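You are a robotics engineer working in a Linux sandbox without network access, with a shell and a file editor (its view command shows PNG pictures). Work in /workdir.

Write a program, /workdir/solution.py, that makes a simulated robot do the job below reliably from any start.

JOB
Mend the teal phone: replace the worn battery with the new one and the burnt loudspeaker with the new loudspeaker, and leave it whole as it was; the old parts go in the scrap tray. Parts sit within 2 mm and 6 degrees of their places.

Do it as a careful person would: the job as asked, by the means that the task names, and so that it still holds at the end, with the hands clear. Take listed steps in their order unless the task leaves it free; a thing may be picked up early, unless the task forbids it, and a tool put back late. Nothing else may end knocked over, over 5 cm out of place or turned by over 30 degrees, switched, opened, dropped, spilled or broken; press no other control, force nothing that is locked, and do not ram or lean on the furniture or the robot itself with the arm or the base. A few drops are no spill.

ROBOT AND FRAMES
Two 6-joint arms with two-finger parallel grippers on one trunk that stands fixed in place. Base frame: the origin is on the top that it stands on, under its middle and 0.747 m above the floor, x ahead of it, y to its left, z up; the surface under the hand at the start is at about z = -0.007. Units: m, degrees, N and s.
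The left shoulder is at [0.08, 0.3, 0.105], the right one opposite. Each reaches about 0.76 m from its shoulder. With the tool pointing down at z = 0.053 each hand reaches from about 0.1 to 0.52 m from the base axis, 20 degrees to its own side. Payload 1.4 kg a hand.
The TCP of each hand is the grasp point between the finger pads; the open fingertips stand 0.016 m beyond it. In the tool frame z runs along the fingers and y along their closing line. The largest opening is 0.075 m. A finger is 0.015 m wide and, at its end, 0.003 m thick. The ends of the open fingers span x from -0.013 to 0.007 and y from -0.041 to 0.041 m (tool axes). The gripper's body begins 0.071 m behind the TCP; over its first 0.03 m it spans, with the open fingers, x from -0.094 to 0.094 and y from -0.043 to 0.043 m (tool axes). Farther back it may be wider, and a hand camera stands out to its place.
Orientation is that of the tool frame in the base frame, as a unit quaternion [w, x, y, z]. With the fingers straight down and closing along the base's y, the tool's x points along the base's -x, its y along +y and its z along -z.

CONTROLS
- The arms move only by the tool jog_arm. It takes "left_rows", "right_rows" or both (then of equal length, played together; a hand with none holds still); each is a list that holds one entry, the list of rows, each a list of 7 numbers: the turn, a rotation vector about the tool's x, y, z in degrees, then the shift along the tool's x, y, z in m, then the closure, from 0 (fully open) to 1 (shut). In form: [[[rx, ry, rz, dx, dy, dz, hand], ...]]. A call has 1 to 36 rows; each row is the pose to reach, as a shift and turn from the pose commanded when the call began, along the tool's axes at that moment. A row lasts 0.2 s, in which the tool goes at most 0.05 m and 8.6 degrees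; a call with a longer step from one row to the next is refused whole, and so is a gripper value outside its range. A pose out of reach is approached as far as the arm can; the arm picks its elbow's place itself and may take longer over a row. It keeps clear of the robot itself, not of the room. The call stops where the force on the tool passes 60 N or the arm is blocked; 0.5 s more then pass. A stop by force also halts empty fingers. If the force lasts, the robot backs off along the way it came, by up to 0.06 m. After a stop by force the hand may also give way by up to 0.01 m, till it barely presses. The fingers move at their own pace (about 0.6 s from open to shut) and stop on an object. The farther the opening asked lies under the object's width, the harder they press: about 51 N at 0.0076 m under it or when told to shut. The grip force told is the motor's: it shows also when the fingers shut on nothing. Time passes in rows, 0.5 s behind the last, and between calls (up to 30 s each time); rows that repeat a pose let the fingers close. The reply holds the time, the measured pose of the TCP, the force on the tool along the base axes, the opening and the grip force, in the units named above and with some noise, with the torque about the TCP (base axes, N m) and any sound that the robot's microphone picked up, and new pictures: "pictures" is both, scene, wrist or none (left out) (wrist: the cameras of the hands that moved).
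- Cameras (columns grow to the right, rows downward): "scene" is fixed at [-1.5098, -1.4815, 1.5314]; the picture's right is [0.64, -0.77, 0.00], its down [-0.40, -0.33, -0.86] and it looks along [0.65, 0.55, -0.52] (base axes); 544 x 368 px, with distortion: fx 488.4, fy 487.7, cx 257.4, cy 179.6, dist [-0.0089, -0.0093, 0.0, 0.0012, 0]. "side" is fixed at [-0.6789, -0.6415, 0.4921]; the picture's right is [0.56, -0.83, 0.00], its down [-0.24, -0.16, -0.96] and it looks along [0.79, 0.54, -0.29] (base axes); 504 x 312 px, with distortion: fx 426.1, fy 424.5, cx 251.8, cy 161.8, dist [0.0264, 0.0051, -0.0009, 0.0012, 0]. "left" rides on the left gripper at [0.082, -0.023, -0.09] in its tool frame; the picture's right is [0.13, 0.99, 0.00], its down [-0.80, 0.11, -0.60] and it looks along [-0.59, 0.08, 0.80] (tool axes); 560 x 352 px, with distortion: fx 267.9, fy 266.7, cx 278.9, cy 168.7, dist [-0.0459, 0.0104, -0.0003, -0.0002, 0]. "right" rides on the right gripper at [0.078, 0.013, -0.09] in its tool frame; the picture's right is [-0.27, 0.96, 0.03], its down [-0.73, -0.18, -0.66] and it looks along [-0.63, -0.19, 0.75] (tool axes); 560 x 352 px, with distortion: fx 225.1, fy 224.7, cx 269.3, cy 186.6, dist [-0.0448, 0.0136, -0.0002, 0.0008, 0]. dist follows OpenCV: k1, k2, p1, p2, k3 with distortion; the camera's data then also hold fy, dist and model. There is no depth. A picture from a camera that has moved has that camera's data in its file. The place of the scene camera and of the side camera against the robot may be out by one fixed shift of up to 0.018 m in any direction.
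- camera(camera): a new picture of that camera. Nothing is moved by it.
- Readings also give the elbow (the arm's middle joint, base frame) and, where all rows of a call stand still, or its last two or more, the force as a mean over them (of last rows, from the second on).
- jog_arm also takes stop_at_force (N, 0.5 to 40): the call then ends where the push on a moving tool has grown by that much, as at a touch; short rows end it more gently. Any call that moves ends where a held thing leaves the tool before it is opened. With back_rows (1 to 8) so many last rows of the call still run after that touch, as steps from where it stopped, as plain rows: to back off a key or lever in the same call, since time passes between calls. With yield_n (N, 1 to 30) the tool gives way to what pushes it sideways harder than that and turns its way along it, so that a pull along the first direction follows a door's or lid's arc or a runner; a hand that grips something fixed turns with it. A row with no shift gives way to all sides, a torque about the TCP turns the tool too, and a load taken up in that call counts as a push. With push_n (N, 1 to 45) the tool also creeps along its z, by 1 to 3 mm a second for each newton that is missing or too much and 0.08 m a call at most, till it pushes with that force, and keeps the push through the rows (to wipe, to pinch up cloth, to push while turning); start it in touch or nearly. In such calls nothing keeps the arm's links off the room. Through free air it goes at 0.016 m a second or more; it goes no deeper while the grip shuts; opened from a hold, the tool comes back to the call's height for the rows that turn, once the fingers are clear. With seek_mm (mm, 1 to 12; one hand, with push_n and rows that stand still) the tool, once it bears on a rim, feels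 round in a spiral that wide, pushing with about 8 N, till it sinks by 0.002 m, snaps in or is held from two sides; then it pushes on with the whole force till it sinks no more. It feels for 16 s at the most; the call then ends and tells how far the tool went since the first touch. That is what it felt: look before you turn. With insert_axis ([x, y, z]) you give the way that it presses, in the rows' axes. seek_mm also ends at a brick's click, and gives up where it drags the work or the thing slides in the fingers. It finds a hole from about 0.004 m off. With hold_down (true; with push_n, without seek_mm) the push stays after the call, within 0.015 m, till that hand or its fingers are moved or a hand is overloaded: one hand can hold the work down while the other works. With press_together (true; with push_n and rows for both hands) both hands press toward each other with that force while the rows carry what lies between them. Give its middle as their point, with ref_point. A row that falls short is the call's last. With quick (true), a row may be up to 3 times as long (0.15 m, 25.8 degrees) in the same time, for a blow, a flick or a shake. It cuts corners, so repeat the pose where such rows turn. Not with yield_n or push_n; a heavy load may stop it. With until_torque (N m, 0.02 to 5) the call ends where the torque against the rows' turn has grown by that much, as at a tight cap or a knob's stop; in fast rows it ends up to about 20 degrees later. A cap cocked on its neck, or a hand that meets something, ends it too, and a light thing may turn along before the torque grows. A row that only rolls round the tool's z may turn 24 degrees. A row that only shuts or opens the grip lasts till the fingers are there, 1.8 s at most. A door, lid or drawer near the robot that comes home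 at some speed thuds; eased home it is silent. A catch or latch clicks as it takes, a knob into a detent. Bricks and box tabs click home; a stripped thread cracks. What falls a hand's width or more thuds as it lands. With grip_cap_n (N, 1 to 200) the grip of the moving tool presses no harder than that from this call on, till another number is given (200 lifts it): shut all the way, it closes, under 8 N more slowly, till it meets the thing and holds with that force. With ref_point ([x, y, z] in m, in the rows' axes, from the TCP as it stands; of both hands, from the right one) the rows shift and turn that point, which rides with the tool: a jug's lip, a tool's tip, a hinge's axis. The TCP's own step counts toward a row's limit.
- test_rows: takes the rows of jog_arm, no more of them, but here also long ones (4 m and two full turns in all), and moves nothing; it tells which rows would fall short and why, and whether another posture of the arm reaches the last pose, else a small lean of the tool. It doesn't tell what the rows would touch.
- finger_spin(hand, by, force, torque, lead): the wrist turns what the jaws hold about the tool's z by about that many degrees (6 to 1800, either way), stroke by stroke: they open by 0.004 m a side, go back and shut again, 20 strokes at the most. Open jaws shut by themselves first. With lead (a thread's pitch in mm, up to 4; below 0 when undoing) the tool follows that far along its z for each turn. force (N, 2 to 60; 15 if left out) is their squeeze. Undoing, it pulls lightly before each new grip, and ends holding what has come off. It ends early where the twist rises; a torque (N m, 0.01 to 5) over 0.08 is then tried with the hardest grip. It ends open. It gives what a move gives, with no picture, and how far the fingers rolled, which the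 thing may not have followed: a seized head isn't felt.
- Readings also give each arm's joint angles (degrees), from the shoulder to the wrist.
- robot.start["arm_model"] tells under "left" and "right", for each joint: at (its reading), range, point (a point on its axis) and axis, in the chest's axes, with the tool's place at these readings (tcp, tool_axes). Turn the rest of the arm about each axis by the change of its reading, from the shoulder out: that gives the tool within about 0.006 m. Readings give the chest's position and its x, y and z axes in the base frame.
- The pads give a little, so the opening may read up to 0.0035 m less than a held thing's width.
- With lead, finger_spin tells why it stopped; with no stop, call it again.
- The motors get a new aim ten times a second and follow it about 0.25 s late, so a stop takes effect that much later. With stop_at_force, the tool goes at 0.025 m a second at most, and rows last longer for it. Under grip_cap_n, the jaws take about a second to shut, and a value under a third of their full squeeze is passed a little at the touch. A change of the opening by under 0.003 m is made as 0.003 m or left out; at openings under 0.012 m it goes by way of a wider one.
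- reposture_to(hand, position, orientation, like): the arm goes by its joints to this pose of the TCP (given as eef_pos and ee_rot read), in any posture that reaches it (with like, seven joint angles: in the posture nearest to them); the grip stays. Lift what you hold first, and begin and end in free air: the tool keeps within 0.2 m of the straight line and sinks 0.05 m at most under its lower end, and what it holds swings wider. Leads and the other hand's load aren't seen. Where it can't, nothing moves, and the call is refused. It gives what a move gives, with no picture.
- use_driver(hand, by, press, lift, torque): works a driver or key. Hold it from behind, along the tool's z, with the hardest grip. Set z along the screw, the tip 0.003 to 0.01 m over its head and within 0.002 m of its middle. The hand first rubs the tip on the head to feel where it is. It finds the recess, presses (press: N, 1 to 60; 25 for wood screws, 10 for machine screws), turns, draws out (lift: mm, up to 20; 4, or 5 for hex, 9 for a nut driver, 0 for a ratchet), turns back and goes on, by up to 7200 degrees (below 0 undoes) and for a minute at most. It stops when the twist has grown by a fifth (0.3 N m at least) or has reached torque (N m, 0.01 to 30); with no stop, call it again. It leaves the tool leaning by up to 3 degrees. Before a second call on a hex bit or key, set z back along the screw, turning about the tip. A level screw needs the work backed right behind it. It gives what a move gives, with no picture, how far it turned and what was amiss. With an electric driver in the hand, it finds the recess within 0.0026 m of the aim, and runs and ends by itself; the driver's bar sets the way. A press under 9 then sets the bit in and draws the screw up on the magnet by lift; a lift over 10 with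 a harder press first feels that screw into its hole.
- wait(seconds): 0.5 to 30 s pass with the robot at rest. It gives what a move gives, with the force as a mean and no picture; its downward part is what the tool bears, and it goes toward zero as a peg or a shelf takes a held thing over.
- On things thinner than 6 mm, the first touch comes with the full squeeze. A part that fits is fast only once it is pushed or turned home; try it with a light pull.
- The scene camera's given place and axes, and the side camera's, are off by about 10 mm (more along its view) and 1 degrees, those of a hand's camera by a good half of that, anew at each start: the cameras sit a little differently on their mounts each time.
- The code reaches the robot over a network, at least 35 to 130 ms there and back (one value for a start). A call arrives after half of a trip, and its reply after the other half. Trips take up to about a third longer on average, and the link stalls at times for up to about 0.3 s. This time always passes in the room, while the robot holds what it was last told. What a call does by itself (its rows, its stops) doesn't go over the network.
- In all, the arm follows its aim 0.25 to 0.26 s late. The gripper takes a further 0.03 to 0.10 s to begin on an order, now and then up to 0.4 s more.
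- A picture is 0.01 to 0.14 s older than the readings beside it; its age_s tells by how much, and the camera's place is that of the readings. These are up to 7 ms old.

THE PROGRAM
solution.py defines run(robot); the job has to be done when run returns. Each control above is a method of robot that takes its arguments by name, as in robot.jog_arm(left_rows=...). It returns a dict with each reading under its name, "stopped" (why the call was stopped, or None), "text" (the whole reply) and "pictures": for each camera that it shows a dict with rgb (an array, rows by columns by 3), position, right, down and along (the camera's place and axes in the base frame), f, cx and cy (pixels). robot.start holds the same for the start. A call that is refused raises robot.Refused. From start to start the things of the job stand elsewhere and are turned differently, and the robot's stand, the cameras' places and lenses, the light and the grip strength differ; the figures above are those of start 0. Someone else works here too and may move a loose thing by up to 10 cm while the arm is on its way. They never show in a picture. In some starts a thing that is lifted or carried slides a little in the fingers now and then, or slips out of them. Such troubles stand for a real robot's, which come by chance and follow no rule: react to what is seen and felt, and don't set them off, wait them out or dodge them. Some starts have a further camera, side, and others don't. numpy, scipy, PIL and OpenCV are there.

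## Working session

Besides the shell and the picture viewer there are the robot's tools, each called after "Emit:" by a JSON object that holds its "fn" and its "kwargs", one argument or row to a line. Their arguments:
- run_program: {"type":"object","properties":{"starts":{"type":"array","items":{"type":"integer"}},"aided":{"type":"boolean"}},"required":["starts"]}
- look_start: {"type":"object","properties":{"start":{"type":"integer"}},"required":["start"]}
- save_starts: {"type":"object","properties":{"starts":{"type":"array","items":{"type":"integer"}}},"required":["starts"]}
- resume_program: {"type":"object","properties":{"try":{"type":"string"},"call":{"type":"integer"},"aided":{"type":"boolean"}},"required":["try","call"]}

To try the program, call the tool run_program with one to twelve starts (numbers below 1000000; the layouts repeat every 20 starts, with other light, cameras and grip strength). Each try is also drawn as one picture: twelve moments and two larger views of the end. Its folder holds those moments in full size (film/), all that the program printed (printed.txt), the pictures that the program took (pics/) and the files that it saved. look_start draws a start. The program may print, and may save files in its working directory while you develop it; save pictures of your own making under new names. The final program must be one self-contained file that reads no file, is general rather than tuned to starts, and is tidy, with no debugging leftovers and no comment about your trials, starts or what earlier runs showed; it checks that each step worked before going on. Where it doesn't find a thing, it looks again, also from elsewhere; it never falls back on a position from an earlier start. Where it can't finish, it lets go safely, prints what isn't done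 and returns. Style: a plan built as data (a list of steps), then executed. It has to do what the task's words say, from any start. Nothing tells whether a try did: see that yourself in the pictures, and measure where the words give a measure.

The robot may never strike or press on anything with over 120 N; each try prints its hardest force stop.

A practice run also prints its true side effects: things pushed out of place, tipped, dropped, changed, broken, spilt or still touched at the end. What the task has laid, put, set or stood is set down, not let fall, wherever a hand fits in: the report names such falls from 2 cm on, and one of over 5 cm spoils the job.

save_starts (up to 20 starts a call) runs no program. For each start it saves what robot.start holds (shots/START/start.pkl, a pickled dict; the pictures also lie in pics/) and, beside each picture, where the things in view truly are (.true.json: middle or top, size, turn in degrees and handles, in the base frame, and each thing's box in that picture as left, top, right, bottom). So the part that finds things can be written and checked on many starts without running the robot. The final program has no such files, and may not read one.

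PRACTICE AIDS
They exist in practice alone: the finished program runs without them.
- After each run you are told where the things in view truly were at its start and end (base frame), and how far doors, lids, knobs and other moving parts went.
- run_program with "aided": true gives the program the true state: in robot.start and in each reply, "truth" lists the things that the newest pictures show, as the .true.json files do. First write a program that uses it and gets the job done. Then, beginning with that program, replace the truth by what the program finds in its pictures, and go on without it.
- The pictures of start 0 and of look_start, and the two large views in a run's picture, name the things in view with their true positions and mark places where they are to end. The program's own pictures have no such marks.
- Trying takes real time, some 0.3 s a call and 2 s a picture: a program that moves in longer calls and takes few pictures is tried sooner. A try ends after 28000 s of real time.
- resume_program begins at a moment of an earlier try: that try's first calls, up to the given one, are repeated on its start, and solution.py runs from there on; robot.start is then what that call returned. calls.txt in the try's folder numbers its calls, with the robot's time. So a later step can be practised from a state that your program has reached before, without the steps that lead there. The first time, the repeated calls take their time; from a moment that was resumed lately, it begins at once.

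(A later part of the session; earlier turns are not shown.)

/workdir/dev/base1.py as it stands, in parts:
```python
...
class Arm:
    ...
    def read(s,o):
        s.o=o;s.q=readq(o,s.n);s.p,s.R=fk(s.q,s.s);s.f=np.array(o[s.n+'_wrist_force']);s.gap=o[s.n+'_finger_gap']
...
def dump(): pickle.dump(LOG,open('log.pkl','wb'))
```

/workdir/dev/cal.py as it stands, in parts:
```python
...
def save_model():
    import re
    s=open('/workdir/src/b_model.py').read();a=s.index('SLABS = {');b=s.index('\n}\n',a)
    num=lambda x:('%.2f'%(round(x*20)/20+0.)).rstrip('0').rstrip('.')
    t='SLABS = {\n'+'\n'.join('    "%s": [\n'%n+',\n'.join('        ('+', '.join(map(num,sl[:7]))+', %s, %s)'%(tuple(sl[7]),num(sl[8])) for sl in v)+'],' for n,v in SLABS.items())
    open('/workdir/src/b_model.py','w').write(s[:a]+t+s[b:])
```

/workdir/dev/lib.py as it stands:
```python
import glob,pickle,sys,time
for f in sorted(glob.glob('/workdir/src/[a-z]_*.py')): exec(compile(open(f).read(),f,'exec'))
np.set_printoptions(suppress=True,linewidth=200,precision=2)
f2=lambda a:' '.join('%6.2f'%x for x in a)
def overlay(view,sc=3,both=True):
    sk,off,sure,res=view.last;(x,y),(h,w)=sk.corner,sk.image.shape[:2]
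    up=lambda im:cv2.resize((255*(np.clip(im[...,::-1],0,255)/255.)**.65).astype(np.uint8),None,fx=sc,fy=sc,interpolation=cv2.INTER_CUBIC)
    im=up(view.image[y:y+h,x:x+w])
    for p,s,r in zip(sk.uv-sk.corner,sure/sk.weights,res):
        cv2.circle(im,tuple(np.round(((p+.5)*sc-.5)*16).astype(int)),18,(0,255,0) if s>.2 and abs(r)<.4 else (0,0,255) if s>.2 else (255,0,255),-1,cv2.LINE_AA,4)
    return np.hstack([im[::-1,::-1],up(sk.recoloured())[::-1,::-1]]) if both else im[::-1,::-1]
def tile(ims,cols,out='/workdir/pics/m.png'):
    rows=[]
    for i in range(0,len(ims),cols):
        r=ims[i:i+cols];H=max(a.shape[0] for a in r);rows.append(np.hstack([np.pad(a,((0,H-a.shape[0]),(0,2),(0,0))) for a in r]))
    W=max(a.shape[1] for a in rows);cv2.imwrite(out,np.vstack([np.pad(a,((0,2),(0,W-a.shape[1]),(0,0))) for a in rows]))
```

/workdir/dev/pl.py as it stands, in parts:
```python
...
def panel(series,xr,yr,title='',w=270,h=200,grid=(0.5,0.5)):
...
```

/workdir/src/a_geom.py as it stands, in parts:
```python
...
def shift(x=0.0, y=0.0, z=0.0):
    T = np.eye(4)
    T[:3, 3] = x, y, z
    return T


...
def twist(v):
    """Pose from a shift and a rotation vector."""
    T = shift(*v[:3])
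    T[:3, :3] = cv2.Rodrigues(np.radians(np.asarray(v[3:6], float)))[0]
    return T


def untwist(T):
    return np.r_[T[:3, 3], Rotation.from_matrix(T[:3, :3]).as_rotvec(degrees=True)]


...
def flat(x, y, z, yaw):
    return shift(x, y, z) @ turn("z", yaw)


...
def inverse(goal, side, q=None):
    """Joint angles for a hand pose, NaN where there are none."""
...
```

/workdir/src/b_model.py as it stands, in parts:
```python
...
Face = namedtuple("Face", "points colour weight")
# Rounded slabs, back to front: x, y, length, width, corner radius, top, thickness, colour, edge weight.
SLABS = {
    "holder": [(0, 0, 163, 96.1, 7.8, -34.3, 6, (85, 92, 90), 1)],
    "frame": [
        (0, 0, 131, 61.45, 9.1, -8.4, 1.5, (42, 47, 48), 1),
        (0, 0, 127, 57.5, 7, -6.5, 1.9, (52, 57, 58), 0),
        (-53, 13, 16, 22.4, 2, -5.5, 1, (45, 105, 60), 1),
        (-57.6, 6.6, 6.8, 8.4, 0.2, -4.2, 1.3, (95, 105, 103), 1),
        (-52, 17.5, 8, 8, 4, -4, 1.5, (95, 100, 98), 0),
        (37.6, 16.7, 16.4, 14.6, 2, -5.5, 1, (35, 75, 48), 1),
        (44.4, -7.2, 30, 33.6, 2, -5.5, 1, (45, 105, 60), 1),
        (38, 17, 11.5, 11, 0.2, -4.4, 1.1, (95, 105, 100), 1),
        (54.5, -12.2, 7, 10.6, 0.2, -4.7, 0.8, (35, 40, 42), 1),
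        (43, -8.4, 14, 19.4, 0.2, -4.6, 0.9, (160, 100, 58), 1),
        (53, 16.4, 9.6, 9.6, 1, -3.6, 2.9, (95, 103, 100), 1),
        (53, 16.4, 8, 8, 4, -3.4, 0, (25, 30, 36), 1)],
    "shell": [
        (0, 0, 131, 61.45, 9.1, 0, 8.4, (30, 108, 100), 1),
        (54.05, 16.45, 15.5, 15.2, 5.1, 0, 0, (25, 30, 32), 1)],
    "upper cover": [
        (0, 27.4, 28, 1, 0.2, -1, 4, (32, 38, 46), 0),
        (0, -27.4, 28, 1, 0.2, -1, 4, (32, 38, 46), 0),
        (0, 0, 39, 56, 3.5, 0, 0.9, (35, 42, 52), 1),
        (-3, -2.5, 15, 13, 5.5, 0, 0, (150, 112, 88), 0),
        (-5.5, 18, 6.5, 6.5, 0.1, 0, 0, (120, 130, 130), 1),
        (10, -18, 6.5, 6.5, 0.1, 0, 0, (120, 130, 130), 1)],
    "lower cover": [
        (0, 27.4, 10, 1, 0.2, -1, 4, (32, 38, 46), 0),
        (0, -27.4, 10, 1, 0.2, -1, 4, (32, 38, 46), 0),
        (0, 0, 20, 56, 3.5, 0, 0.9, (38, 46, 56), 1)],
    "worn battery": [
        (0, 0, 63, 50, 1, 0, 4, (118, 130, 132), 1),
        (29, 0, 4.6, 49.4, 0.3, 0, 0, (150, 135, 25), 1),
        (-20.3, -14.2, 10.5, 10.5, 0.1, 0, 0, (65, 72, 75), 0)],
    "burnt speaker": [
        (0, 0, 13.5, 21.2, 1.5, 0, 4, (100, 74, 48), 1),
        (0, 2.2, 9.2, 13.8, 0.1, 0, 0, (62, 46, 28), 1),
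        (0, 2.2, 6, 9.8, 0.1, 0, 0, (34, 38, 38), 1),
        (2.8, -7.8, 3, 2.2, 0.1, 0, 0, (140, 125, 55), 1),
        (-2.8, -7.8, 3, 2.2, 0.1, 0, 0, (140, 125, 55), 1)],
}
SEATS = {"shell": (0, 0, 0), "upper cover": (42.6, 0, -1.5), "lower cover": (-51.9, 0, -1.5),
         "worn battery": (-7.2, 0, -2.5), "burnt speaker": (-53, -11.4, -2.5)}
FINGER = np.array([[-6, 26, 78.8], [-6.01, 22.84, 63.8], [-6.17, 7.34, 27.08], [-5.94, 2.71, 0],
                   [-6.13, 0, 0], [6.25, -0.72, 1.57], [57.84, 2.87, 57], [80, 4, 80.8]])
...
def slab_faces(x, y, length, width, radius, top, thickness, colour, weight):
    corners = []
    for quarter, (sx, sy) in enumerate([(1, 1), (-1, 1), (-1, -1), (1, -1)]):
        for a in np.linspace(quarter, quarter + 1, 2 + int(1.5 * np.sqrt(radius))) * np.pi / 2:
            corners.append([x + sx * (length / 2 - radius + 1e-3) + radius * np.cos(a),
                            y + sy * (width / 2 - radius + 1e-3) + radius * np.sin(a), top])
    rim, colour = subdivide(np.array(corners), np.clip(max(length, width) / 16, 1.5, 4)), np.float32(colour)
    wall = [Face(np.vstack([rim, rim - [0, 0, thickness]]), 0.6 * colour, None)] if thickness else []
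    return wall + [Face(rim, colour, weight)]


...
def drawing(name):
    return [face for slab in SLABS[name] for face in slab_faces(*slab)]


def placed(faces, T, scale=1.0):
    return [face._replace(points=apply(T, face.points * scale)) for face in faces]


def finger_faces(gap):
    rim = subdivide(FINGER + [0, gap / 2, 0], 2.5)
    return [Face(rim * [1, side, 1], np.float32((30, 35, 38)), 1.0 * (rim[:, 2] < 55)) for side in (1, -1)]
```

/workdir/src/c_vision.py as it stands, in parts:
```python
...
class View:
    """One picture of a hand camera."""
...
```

View /workdir/pics/m.png

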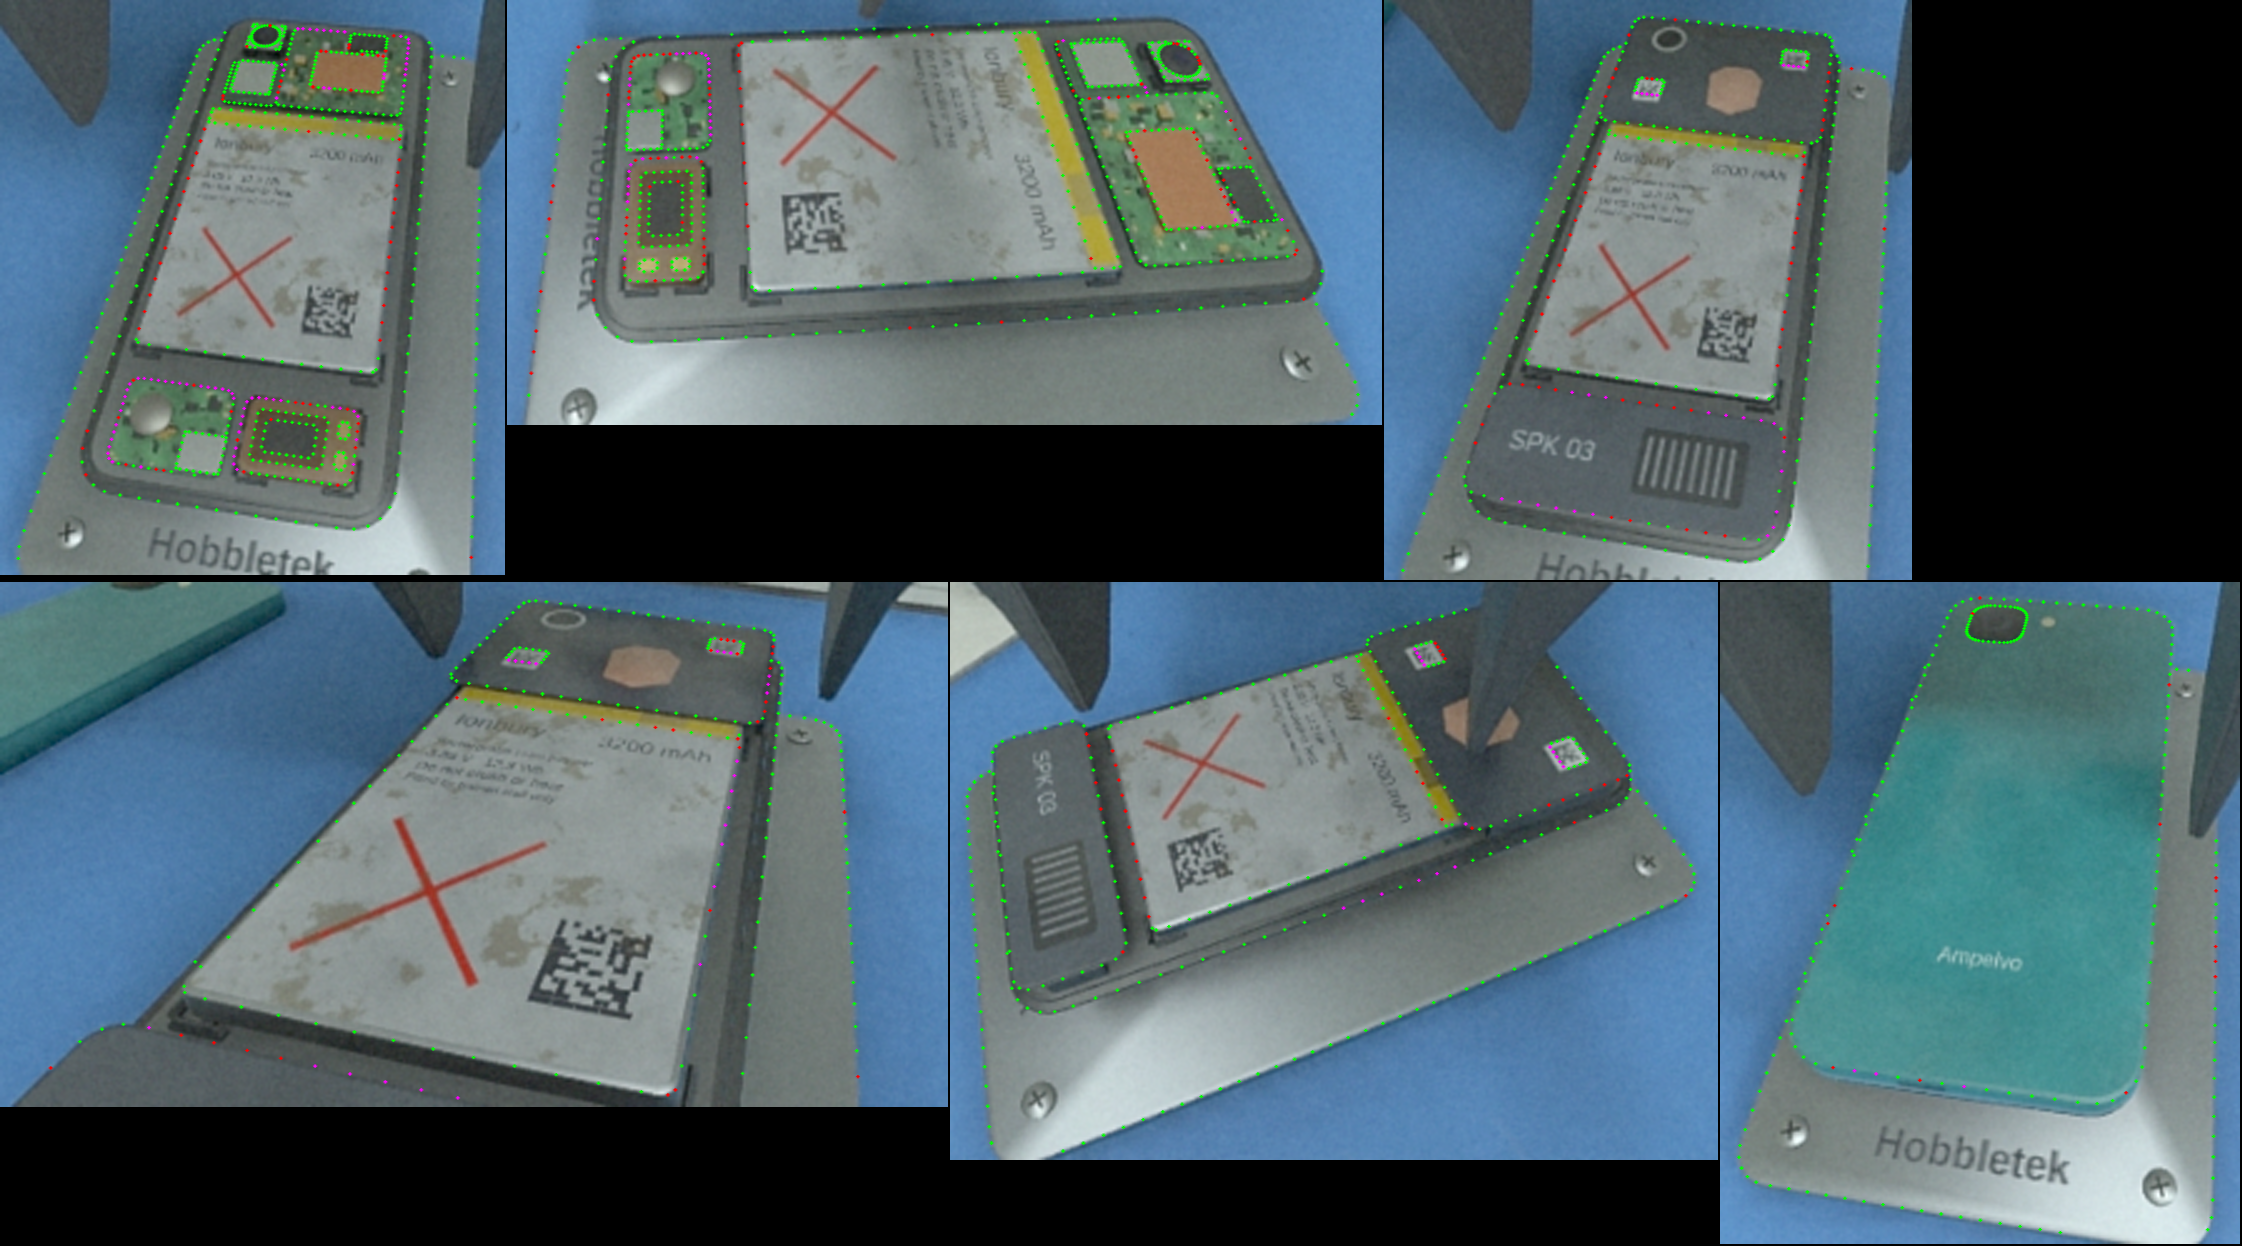

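```bash
cd /workdir && python3 - <<'EOF'
s=open('src/b_model.py').read();a=s.index('SLABS = {');b=s.index('FINGER =')
s=s[:a]+'''SLABS = {
    "holder": [
        (0, 0, 163.3, 96, 7.4, -33.9, 6, (75, 84, 82), 1)],
    "frame": [
        (0, 0, 131, 61.3, 8.3, -8.2, 1.5, (38, 44, 44), 1),
        (0, 0, 127, 57.5, 6.5, -6.2, 2, (48, 53, 52), 0),
        (-52.55, 13.25, 16.15, 21.6, 2, -5.05, 1.1, (49, 83, 55), 1),
        (-56.95, 5.9, 6.65, 8.1, 0.2, -3.3, 1.7, (100, 110, 106), 1),
        (-52, 17.5, 8, 8, 4, -3.3, 1.7, (85, 92, 85), 1),
        (37.75, 16.85, 15.45, 14.3, 1.4, -5.5, 0.7, (32, 52, 38), 1),
        (44.5, -7.25, 29.55, 33.1, 1.4, -5.1, 1.1, (42, 70, 44), 1),
        (37.75, 16.45, 11.5, 10.55, 0.2, -3.7, 1.4, (91, 101, 94), 1),
        (54.15, -12.6, 6.55, 10.3, 0.2, -3.8, 1.3, (30, 34, 32), 1),
        (42.55, -8.65, 13.4, 19.15, 0.2, -3.5, 1.6, (120, 76, 44), 1),
        (53.5, 16.35, 9.45, 9.45, 0.4, -3.6, 2.6, (85, 94, 88), 1),
        (53.7, 16.45, 8.4, 8.4, 4.2, -3.6, 0, (22, 26, 27), 1)],
    "shell": [
        (0, 0, 131, 61.45, 8.3, 0, 8.2, (30, 92, 88), 1),
        (54.35, 16.6, 15.6, 15.4, 4.7, 0, 0, (28, 32, 31), 1)],
    "upper cover": [
        (0, 27.4, 28, 1, 0.2, -1, 4, (30, 37, 42), 0),
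        (0, -27.4, 28, 1, 0.2, -1, 4, (30, 37, 42), 0),
        (0, 0, 38.5, 55.85, 3, 0, 0.9, (36, 43, 48), 1),
        (-3, -2.5, 15, 13, 5.5, 0, 0, (115, 90, 72), 0.3),
        (-7.6, 17.65, 6.8, 6.8, 0.1, 0, 0, (105, 116, 113), 1),
        (-7.6, 17.65, 4.4, 4.4, 0.1, 0, 0, (65, 72, 70), 0),
        (8.2, -18.4, 6.8, 6.8, 0.1, 0, 0, (105, 116, 113), 1),
        (8.2, -18.4, 4.4, 4.4, 0.1, 0, 0, (65, 72, 70), 0)],
    "lower cover": [
        (0, 27.4, 10, 1, 0.2, -1, 4, (30, 37, 42), 0),
        (0, -27.4, 10, 1, 0.2, -1, 4, (30, 37, 42), 0),
        (0, 0, 19.9, 55.85, 3, 0, 0.9, (42, 50, 56), 1),
        (0, -11.5, 11, 19, 0.1, 0, 0, (30, 34, 34), 0)] + [
        (0, -4.6 - 1.97 * bar, 8.8, 0.8, 0.1, 0, 0, (85, 92, 92), 0.3) for bar in range(8)],
    "worn battery": [
        (0, 0, 63, 49.6, 1.1, 0, 3.8, (100, 110, 108), 1),
        (29.3, 0, 4.4, 48.8, 0.3, 0, 0, (115, 102, 25), 1),
        (-20.6, -14.2, 10.5, 10.5, 0.1, 0, 0, (60, 66, 66), 0.3)],
    "burnt speaker": [
        (0, 0, 13.45, 21.4, 1.6, 0, 4, (84, 68, 46), 1),
        (0, 1.5, 9.15, 13.45, 0.1, 0, 0, (55, 42, 29), 1),
        (0, 1.5, 5.85, 9.65, 0.1, 0, 0, (35, 38, 35), 1),
        (2.7, -8.35, 2.95, 1.95, 0.1, 0, 0, (129, 116, 65), 1),
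        (-2.7, -8.35, 2.95, 1.95, 0.1, 0, 0, (129, 116, 65), 1)],
}
SEATS = {"shell": (0, 0, 0), "upper cover": (42.5, 0, -1.25), "lower cover": (-52.6, 0, -1.25),
         "worn battery": (-6.8, 0, -2.5), "burnt speaker": (-52.6, -11.5, -2.2)}
'''+s[b:]
s=s.replace('''    return [Face(rim * [1, side, 1], np.float32((30, 35, 38)), 1.0 * (rim[:, 2] < 55)) for side in (1, -1)]''','''    front, colour = np.vstack([FINGER[:5], [-6, 0, FINGER[0, 2]]]), np.float32((30, 35, 38))
    return [Face(points * [1, side, 1], colour, weight)
            for side in (1, -1) for points, weight in ((front, 0), (rim, 1.0 * (rim[:, 2] < 55)))]''').replace("0.6 * colour","0.5 * colour")
open('src/b_model.py','w').write(s)
EOF
cat > dev/t3.py <<'EOF'
from lib import *
out=[]
for run in('014_start0','015_start0'):
  for e in pickle.load(open(f'runs/{run}/log.pkl','rb')):
    if 'A' not in e or e['gap']>.05: continue
    F=drawing('holder')+drawing('frame')+placed(drawing('burnt speaker'),shift(*SEATS['burnt speaker']))
    v=View(e['o']['pictures']['left']);M=e['M']@TCP_TO_HAND;fg=placed(finger_faces(e['gap']*1e3),M);B=M@shift(0,0,2.5)
    rb=fit(v,lambda c:(placed(F,e['A']),placed(drawing('worn battery'),B@twist(c)),fg),np.diag([1,1,1,1,1,1.])**2);B=B@twist(rb.change)
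    r=fit(v,lambda c:([],placed(F,e['A']@twist(c)),placed(drawing('worn battery'),B)+fg),np.diag([1,1,1,.6,.6,.6])**2);A=e['A']@twist(r.change)
    T=flat(350,38,33.5,-10)@inv(A)@M;out.append((e['q'],e['cq'],inverse(T,1,e['q']),rb.change,untwist(inv(A@shift(*SEATS['worn battery']))@B),r.score,rb.score))
pickle.dump(out,open('dev/t3.pkl','wb'))
EOF
python3 dev/t3.py; cat > dev/t4.py <<'EOF'
from lib import *;from pl import *
O=pickle.load(open('dev/t3.pkl','rb'));q,cq,tq,ch,rel,s1,s2=map(np.array,zip(*O))
print(len(q),s1.mean(),s1.min(),s2.mean(),s2.min())
for i in list(range(0,26))+list(range(len(q)-52,len(q)-8)):print(i,f2(ch[i]),'|',f2(rel[i]),'| dq2 %.1f'%(q-cq)[i,1])
d=tq-q
tile([panel([((q-cq)[:,j],d[:,j]-np.median(d[:,j]))],(-1,1) if j in(0,5) else(-5,5),(-.7,.7),f'J{j+1}',500,300,(.5,.1)) for j in range(6)],3)
EOF
python3 dev/t4.py
```

```text
111 0.7035920031237556 0.6529921725757638 0.7791444597339531 0.7008796847645632
0   1.10   0.50  -2.16  -0.35  -0.60  -0.18 |   0.57   0.47  -0.99  -0.62  -1.11  -0.36 | dq2 -0.6
1   0.90   0.46  -1.88  -0.65  -0.34  -0.41 |   1.34  -0.08   5.07  -0.90  -0.81  -0.57 | dq2 -0.0
2   0.94   0.50  -1.95  -0.31  -0.32  -0.28 |   0.21   0.58   2.75  -0.40  -0.49  -0.47 | dq2 0.6
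3   0.87   0.54  -1.94  -0.31  -0.18  -0.21 |   0.04   0.82   0.45  -0.45  -0.70  -0.19 | dq2 0.7
4   0.91   0.52  -1.90  -0.32  -0.37  -0.28 |   0.18   0.77   0.72  -0.45  -0.87  -0.22 | dq2 -0.2
5   1.06   0.59  -2.12  -0.13  -0.48  -0.15 |   1.19  -0.91   3.42  -0.75  -1.02  -0.32 | dq2 -0.2
6   0.94   0.53  -1.96  -0.30  -0.34  -0.34 |   1.18   0.65   2.89  -0.98  -0.69  -0.42 | dq2 -0.2
7   0.94   0.53  -1.96  -0.33  -0.41  -0.27 |   0.34   0.84   1.45  -0.99  -0.61  -0.32 | dq2 -0.2
8   0.86   0.53  -1.86  -0.19  -0.33  -0.26 |   0.15   0.89   0.65  -0.89  -0.57  -0.31 | dq2 -0.6
9   0.97   0.57  -2.17  -0.01  -0.20  -0.17 |   0.25   0.95   0.06  -0.71  -0.40  -0.23 | dq2 -0.9
10   0.91   0.56  -2.04   0.08  -0.17  -0.23 |   0.16   0.94   0.14  -0.62  -0.39  -0.28 | dq2 -1.4
11   1.08   0.51  -2.00  -0.23  -0.73  -0.43 |   0.52   0.49  -0.94  -0.95  -1.04  -0.45 | dq2 -1.8
12   1.15   0.50  -2.26  -0.48  -1.21  -0.57 |  -4.44   3.23  10.70  -0.08   0.57  -0.64 | dq2 0.3
13   0.93   0.37  -1.93  -0.89  -1.04  -0.67 |   0.21   2.95   0.64  -0.35  -0.76  -0.36 | dq2 1.2
14   1.02   0.54  -2.02  -0.14  -1.24  -0.28 |   0.60   0.23   0.36  -0.45  -1.47  -0.23 | dq2 1.2
15   1.02   0.55  -2.03  -0.02  -1.19  -0.21 |   0.61   0.24   0.46  -0.34  -1.44  -0.17 | dq2 1.2
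16   0.95   0.53  -1.91  -0.09  -1.10  -0.40 |   0.77   0.38   1.59  -0.36  -1.30  -0.63 | dq2 1.2
17   0.86   0.47  -1.83  -0.41  -0.88  -0.55 |   2.55   0.36   3.91  -0.56  -1.53  -0.73 | dq2 0.2
18   0.91   0.51  -1.83  -0.23  -1.03  -0.49 |   0.41   0.73   2.07  -0.40  -1.19  -0.66 | dq2 -0.2
19   0.98   0.57  -1.94  -0.14  -1.17  -0.44 |   0.47   0.82   1.03  -0.28  -1.40  -0.58 | dq2 -0.5
20   0.85   0.54  -1.89  -0.09  -0.79  -0.40 |   0.19   0.84   0.43  -0.26  -0.89  -0.58 | dq2 -0.7
21   0.89   0.53  -1.88  -0.00  -0.93  -0.39 |   0.10   0.77   0.24  -0.17  -1.03  -0.56 | dq2 -1.2
22   0.88   0.56  -1.90  -0.08  -0.83  -0.39 |   0.11   0.77   0.12  -0.29  -0.89  -0.52 | dq2 -1.7
23   1.00   0.57  -2.04  -0.16  -0.96  -0.42 |   0.25   0.72  -0.18  -0.49  -1.09  -0.52 | dq2 -2.4
24   1.09   0.52  -2.01  -0.21  -1.02  -0.53 |   0.52   0.47  -0.98  -0.73  -1.13  -0.56 | dq2 -3.3
25   1.00   0.50  -1.89  -0.67  -1.82  -0.61 |   0.42   0.43  -0.87  -0.67  -0.86  -0.65 | dq2 -0.3
59   0.98   0.56  -1.72  -0.33   0.03  -0.68 |   3.67   0.19   0.72  -0.26  -0.09  -1.00 | dq2 -0.6
60   0.96   0.55  -1.71  -0.31   0.09  -0.61 |   3.66   0.18   0.74  -0.29  -0.04  -0.91 | dq2 -1.0
61   0.98   0.55  -1.71  -0.18  -0.05  -0.60 |   3.67   0.15   0.67  -0.23  -0.21  -0.87 | dq2 -1.5
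62   1.05   0.51  -1.81  -0.27  -0.13  -0.67 |   3.70   0.13   0.39  -0.43  -0.49  -0.93 | dq2 -2.4
63   1.08   0.51  -1.83  -0.23  -0.42  -0.63 |   3.70   0.16   0.20  -0.42  -1.01  -0.93 | dq2 -3.6
64   1.71   0.59  -0.82  -0.52  -1.14  -0.01 |   0.66   0.53  -1.17  -0.41  -1.09  -0.31 | dq2 1.0
65   1.27   0.20  -0.23  -0.79  -0.47  -0.23 |   7.50  -3.88  15.33  -1.91  -2.69  -0.47 | dq2 2.1
66   1.79   0.47  -1.08  -1.03  -0.84  -0.47 |   3.97  -0.17   9.66  -1.68  -1.41  -0.79 | dq2 -0.8
67   1.60   0.61  -0.71  -0.21  -0.78  -0.08 |   0.96   0.46   2.02  -1.02  -0.89  -0.18 | dq2 -0.4
68   1.58   0.60  -0.68  -0.33  -0.79  -0.08 |   0.86   0.78   2.16  -0.92  -0.82  -0.18 | dq2 -0.8
69   1.57   0.60  -0.64  -0.35  -0.86  -0.10 |   0.44   0.97   0.68  -0.95  -0.82  -0.22 | dq2 -0.2
70   1.51   0.57  -0.54  -0.35  -0.76  -0.20 |   0.44   0.93   0.46  -0.97  -0.75  -0.29 | dq2 -0.7
71   1.50   0.58  -0.53  -0.31  -0.72  -0.21 |   0.40   0.93   0.34  -0.91  -0.69  -0.31 | dq2 -1.4
72   1.65   0.66  -0.90  -0.19  -0.63  -0.05 |   0.55   0.93  -0.35  -0.80  -0.56  -0.16 | dq2 -2.1
73   1.66   0.55  -0.67  -0.35  -0.90  -0.30 |   0.61   0.52  -1.07  -0.73  -1.03  -0.42 | dq2 -2.9
74   1.89   0.60  -1.10   0.00  -0.73  -0.26 |  13.91  -6.62  35.34  -3.26  -6.32  -0.28 | dq2 1.3
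75   1.77   0.51  -0.95  -0.70  -0.67  -0.59 |   1.99  -0.16   8.17  -1.26  -1.29  -0.84 | dq2 -0.8
76   1.53   0.57  -0.61  -0.32  -0.49  -0.41 |   1.94   0.63   3.04  -0.73  -0.45  -0.61 | dq2 -0.5
77   1.53   0.60  -0.60  -0.37  -0.55  -0.33 |   0.01   0.95   2.28  -0.68   0.22  -0.69 | dq2 -0.4
78   1.52   0.61  -0.59  -0.31  -0.50  -0.36 |   0.73   0.82   1.28  -0.62   0.08  -0.70 | dq2 0.7
79   1.46   0.57  -0.48  -0.37  -0.54  -0.40 |   0.74   0.78   1.39  -0.65   0.01  -0.67 | dq2 0.8
80   1.53   0.62  -0.71  -0.10  -0.35  -0.29 |   0.57   0.95   0.40  -0.42   0.19  -0.60 | dq2 0.9
81   1.51   0.63  -0.71  -0.11  -0.31  -0.27 |   0.55   0.97   0.38  -0.41   0.24  -0.57 | dq2 -0.2
82   1.52   0.63  -0.69  -0.23  -0.37  -0.32 |   0.52   0.98   0.12  -0.52   0.17  -0.62 | dq2 -0.7
83   1.52   0.59  -0.59  -0.31  -0.54  -0.39 |   0.46   0.98   0.04  -0.61   0.03  -0.69 | dq2 -1.4
84   1.50   0.56  -0.50  -0.50  -0.70  -0.49 |   0.46   0.68  -0.48  -0.83  -0.20  -0.70 | dq2 -2.1
85   1.71   0.39  -0.78  -0.90  -0.78  -0.93 |   7.25  -3.04  18.26  -2.70  -2.94  -1.02 | dq2 1.7
86   1.82   0.55  -1.21  -0.77  -0.52  -0.83 |   3.67   0.93  10.90  -1.21  -1.37  -0.95 | dq2 -0.9
87   1.69   0.40  -0.85  -0.91  -0.69  -0.92 |  -0.78   3.14   4.28  -0.76  -0.84  -1.16 | dq2 -0.6
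88   1.69   0.47  -0.86  -0.75  -0.74  -0.76 |  -0.06   3.29   1.20  -0.35  -0.82  -0.95 | dq2 -0.8
89   1.52   0.60  -0.63  -0.35  -0.57  -0.54 |   2.51   1.62   0.63  -0.07  -0.82  -0.72 | dq2 -0.6
90   1.56   0.64  -0.70  -0.28  -0.60  -0.53 |   1.80   0.74   2.31  -0.17  -0.59  -0.77 | dq2 1.0
91   1.52   0.62  -0.62  -0.20  -0.57  -0.54 |   0.17   0.81   1.13  -0.10  -0.26  -0.85 | dq2 1.2
92   1.55   0.62  -0.68  -0.15  -0.57  -0.52 |   0.20   0.79   0.34  -0.09  -0.27  -0.83 | dq2 -0.2
93   1.54   0.63  -0.69  -0.24  -0.58  -0.47 |   0.21   0.81   0.10  -0.15  -0.27  -0.77 | dq2 -0.6
94   1.53   0.61  -0.65  -0.34  -0.62  -0.53 |   0.20   0.78   0.02  -0.25  -0.32  -0.84 | dq2 -1.3
95   1.51   0.59  -0.52  -0.42  -0.70  -0.62 |   0.32   0.72  -0.39  -0.37  -0.42  -0.88 | dq2 -2.1
96   1.31   0.03  -0.15  -0.76  -0.43  -0.86 |   6.76  -3.46  19.19  -2.27  -2.89  -1.03 | dq2 1.6
97   1.97   0.77  -1.30   0.52  -0.88  -0.16 |   0.85   2.12   8.67   0.40  -1.64  -0.17 | dq2 -1.0
98   1.72   0.53  -0.84  -0.79  -0.82  -0.78 |  -0.10   0.61   5.69  -0.45  -1.45  -0.88 | dq2 -0.7
99   1.60   0.64  -0.72  -0.14  -0.55  -0.55 |   0.14   0.70   0.52   0.22  -1.01  -0.85 | dq2 -0.9
100   1.51   0.65  -0.67  -0.10  -0.34  -0.51 |   0.13   0.45   0.31   0.19  -0.53  -0.86 | dq2 -0.8
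101   1.53   0.64  -0.72  -0.08  -0.34  -0.52 |   0.04   0.69   0.17  -0.30  -0.52  -0.82 | dq2 0.8
102   1.54   0.66  -0.75  -0.11  -0.31  -0.50 |  -2.14   0.26   2.55  -0.52   0.18  -0.87 | dq2 -0.2
```

View /workdir/pics/m.png

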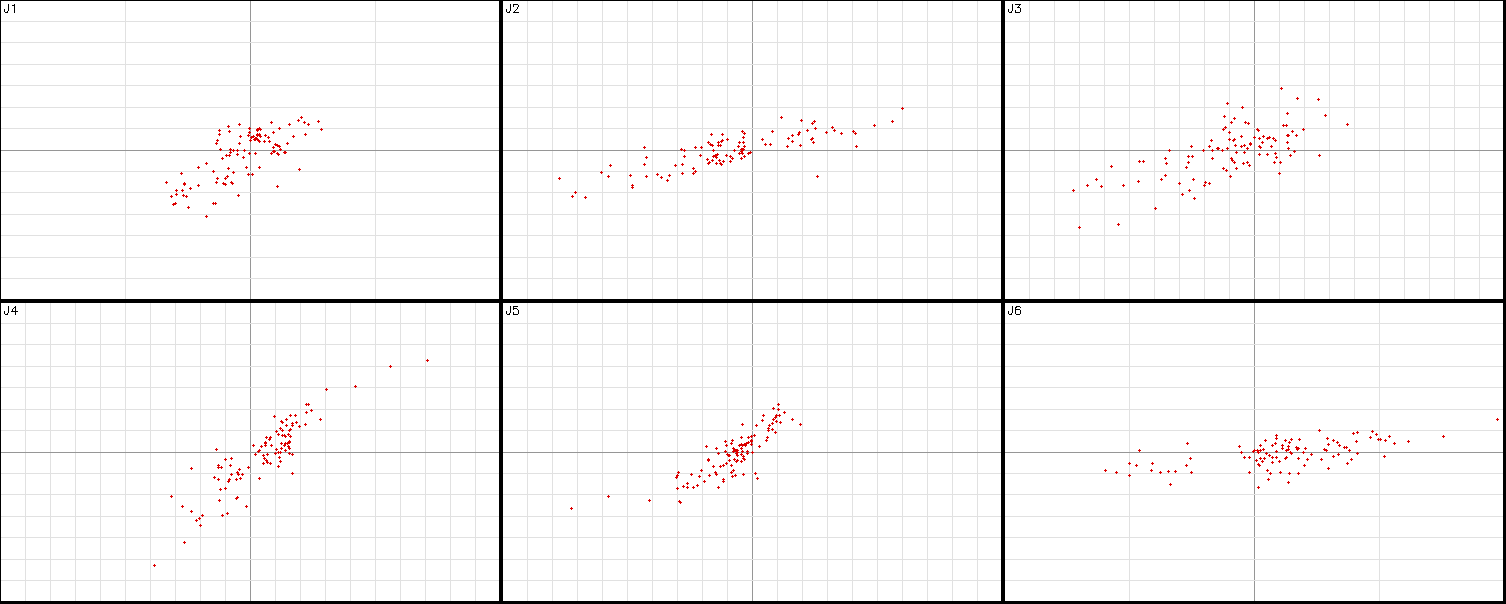

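```bash
cd /workdir && ls && ls src dev runs && wc -l src/*.py dev/*.py && cat src/a_geom.py
```

```text
dev
lay.py
pics
runs
shots
solution.py
src
start0
dev:
__pycache__
a1.py
a2.py
base0.py
base1.py
cal.py
e1.py
e2.py
exp0.py
fingfit.py
kin_fit.py
kp.py
lib.py
mont.py
o1.py
ph0.py
ph1.py
pl.py
show.py
show2.py
slabs1.pkl
t1.py
t2.py
t3.pkl
t3.py
t4.py
tips.py
vis0.py
zoom.py
zr.py

runs:
002_start1
003_start0
005_start0
007_start0
008_start0
009_start0
010_start0
011_start0
012_start0
013_start0
014_start0
015_start0
016_start0
016_start1
016_start2

src:
a_geom.py
b_model.py
c_vision.py
  105 src/a_geom.py
   89 src/b_model.py
  197 src/c_vision.py
   12 dev/a1.py
   14 dev/a2.py
   27 dev/base0.py
   66 dev/base1.py
   48 dev/cal.py
   19 dev/e1.py
   14 dev/e2.py
   94 dev/exp0.py
   47 dev/fingfit.py
   32 dev/kin_fit.py
   14 dev/kp.py
   16 dev/lib.py
   15 dev/mont.py
   12 dev/o1.py
   26 dev/ph0.py
   21 dev/ph1.py
    9 dev/pl.py
   12 dev/show.py
   10 dev/show2.py
   13 dev/t1.py
   19 dev/t2.py
   11 dev/t3.py
    6 dev/t4.py
   20 dev/tips.py
  125 dev/vis0.py
   12 dev/zoom.py
   10 dev/zr.py
 1115 total
"""Mends the teal phone: a new battery and a new loudspeaker go in, the old ones to the scrap tray.

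Lengths are in millimetres and angles in degrees. The hand cameras are compared with drawings of the
things; one Kalman filter keeps the things' poses, their scale and the errors of arms and cameras.
"""
from collections import namedtuple
from functools import lru_cache

import cv2
import numpy as np
from numpy.linalg import inv, norm
from scipy.spatial.transform import Rotation

# ---------------------------------------------------------------------------------------- geometry


def shift(x=0.0, y=0.0, z=0.0):
    T = np.eye(4)
    T[:3, 3] = x, y, z
    return T


def turn(axis, angle):
    i, j = {"x": (1, 2), "y": (2, 0), "z": (0, 1)}[axis]
    T = np.eye(4)
    T[i, i] = T[j, j] = np.cos(np.radians(angle))
    T[j, i] = np.sin(np.radians(angle))
    T[i, j] = -T[j, i]
    return T


def twist(v):
    """Pose from a shift and a rotation vector."""
    T = shift(*v[:3])
    T[:3, :3] = cv2.Rodrigues(np.radians(np.asarray(v[3:6], float)))[0]
    return T


def untwist(T):
    return np.r_[T[:3, 3], Rotation.from_matrix(T[:3, :3]).as_rotvec(degrees=True)]


def apply(T, points):
    return np.asarray(points) @ T[:3, :3].T + T[:3, 3]


def heading(T):
    return np.degrees(np.arctan2(T[1, 0], T[0, 0]))


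def lean(T):
    return np.degrees(np.arccos(np.clip(T[2, 2], -1, 1)))


def flat(x, y, z, yaw):
    return shift(x, y, z) @ turn("z", yaw)


def slope(f, n):
    """Jacobian of f at the zero vector of length n."""
    here = f(np.zeros(n))
    return np.stack([(f(d * 1e-3) - here) * 1e3 for d in np.eye(n)], -1)


# -------------------------------------------------------------------------------------- kinematics

TIP = 14.8
TCP_TO_HAND = shift(z=TIP) @ turn("y", 180)
JOINT_LOW = np.array([-140, -70, 8, -85, 10, -112])
JOINT_HIGH = np.array([140, 85, 165, 84.5, 170, 112])


def forward(q, side):
    """Hand frame (at the fingertips, z up the fingers, x away from the camera) and its Jacobian."""
    chain = [((60, 300 * side, 105), "z", -side, q[0]), ((20, 0, 0), "y", 1, q[1]),
             ((0, 0, 264), "y", 1, q[2]), ((-60, 0, 245), "y", 1, q[3]),
             ((0, 0, 73.6), "x", -side, q[4] - 90), ((0, 0, 0), "z", -side, q[5])]
    T, axes, origins = np.eye(4), [], []
    for link, axis, sign, angle in chain:
        T = T @ shift(*link) @ turn(axis, sign * angle)
        axes.append(sign * T[:3, "xyz".index(axis)])
        origins.append(T[:3, 3])
    T = T @ shift(44, 0, 166.7) @ TCP_TO_HAND
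    return T, np.vstack([np.radians(np.cross(axes, T[:3, 3] - origins)).T, np.transpose(axes)])


def pose_error(goal, T):
    return np.r_[goal[:3, 3] - T[:3, 3], untwist(goal @ inv(T))[3:]]


def inverse(goal, side, q=None):
    """Joint angles for a hand pose, NaN where there are none."""
    if q is None:
        bearing = np.degrees(np.arctan2(goal[1, 3] - 300 * side, goal[0, 3] - 60))
        q = [-side * bearing, 25, 80, 75, 90, side * ((heading(goal) - bearing + 180) % 360 - 180)]
    q = np.array(q, float)
    for _ in range(20):
        T, J = forward(q, side)
        step = np.linalg.solve(J, pose_error(goal, T))
        q += step * min(1, 20 / (abs(step).max() + 1e-9))
        if abs(step).max() < 1e-2:
            return q
    return np.full(6, np.nan)
```

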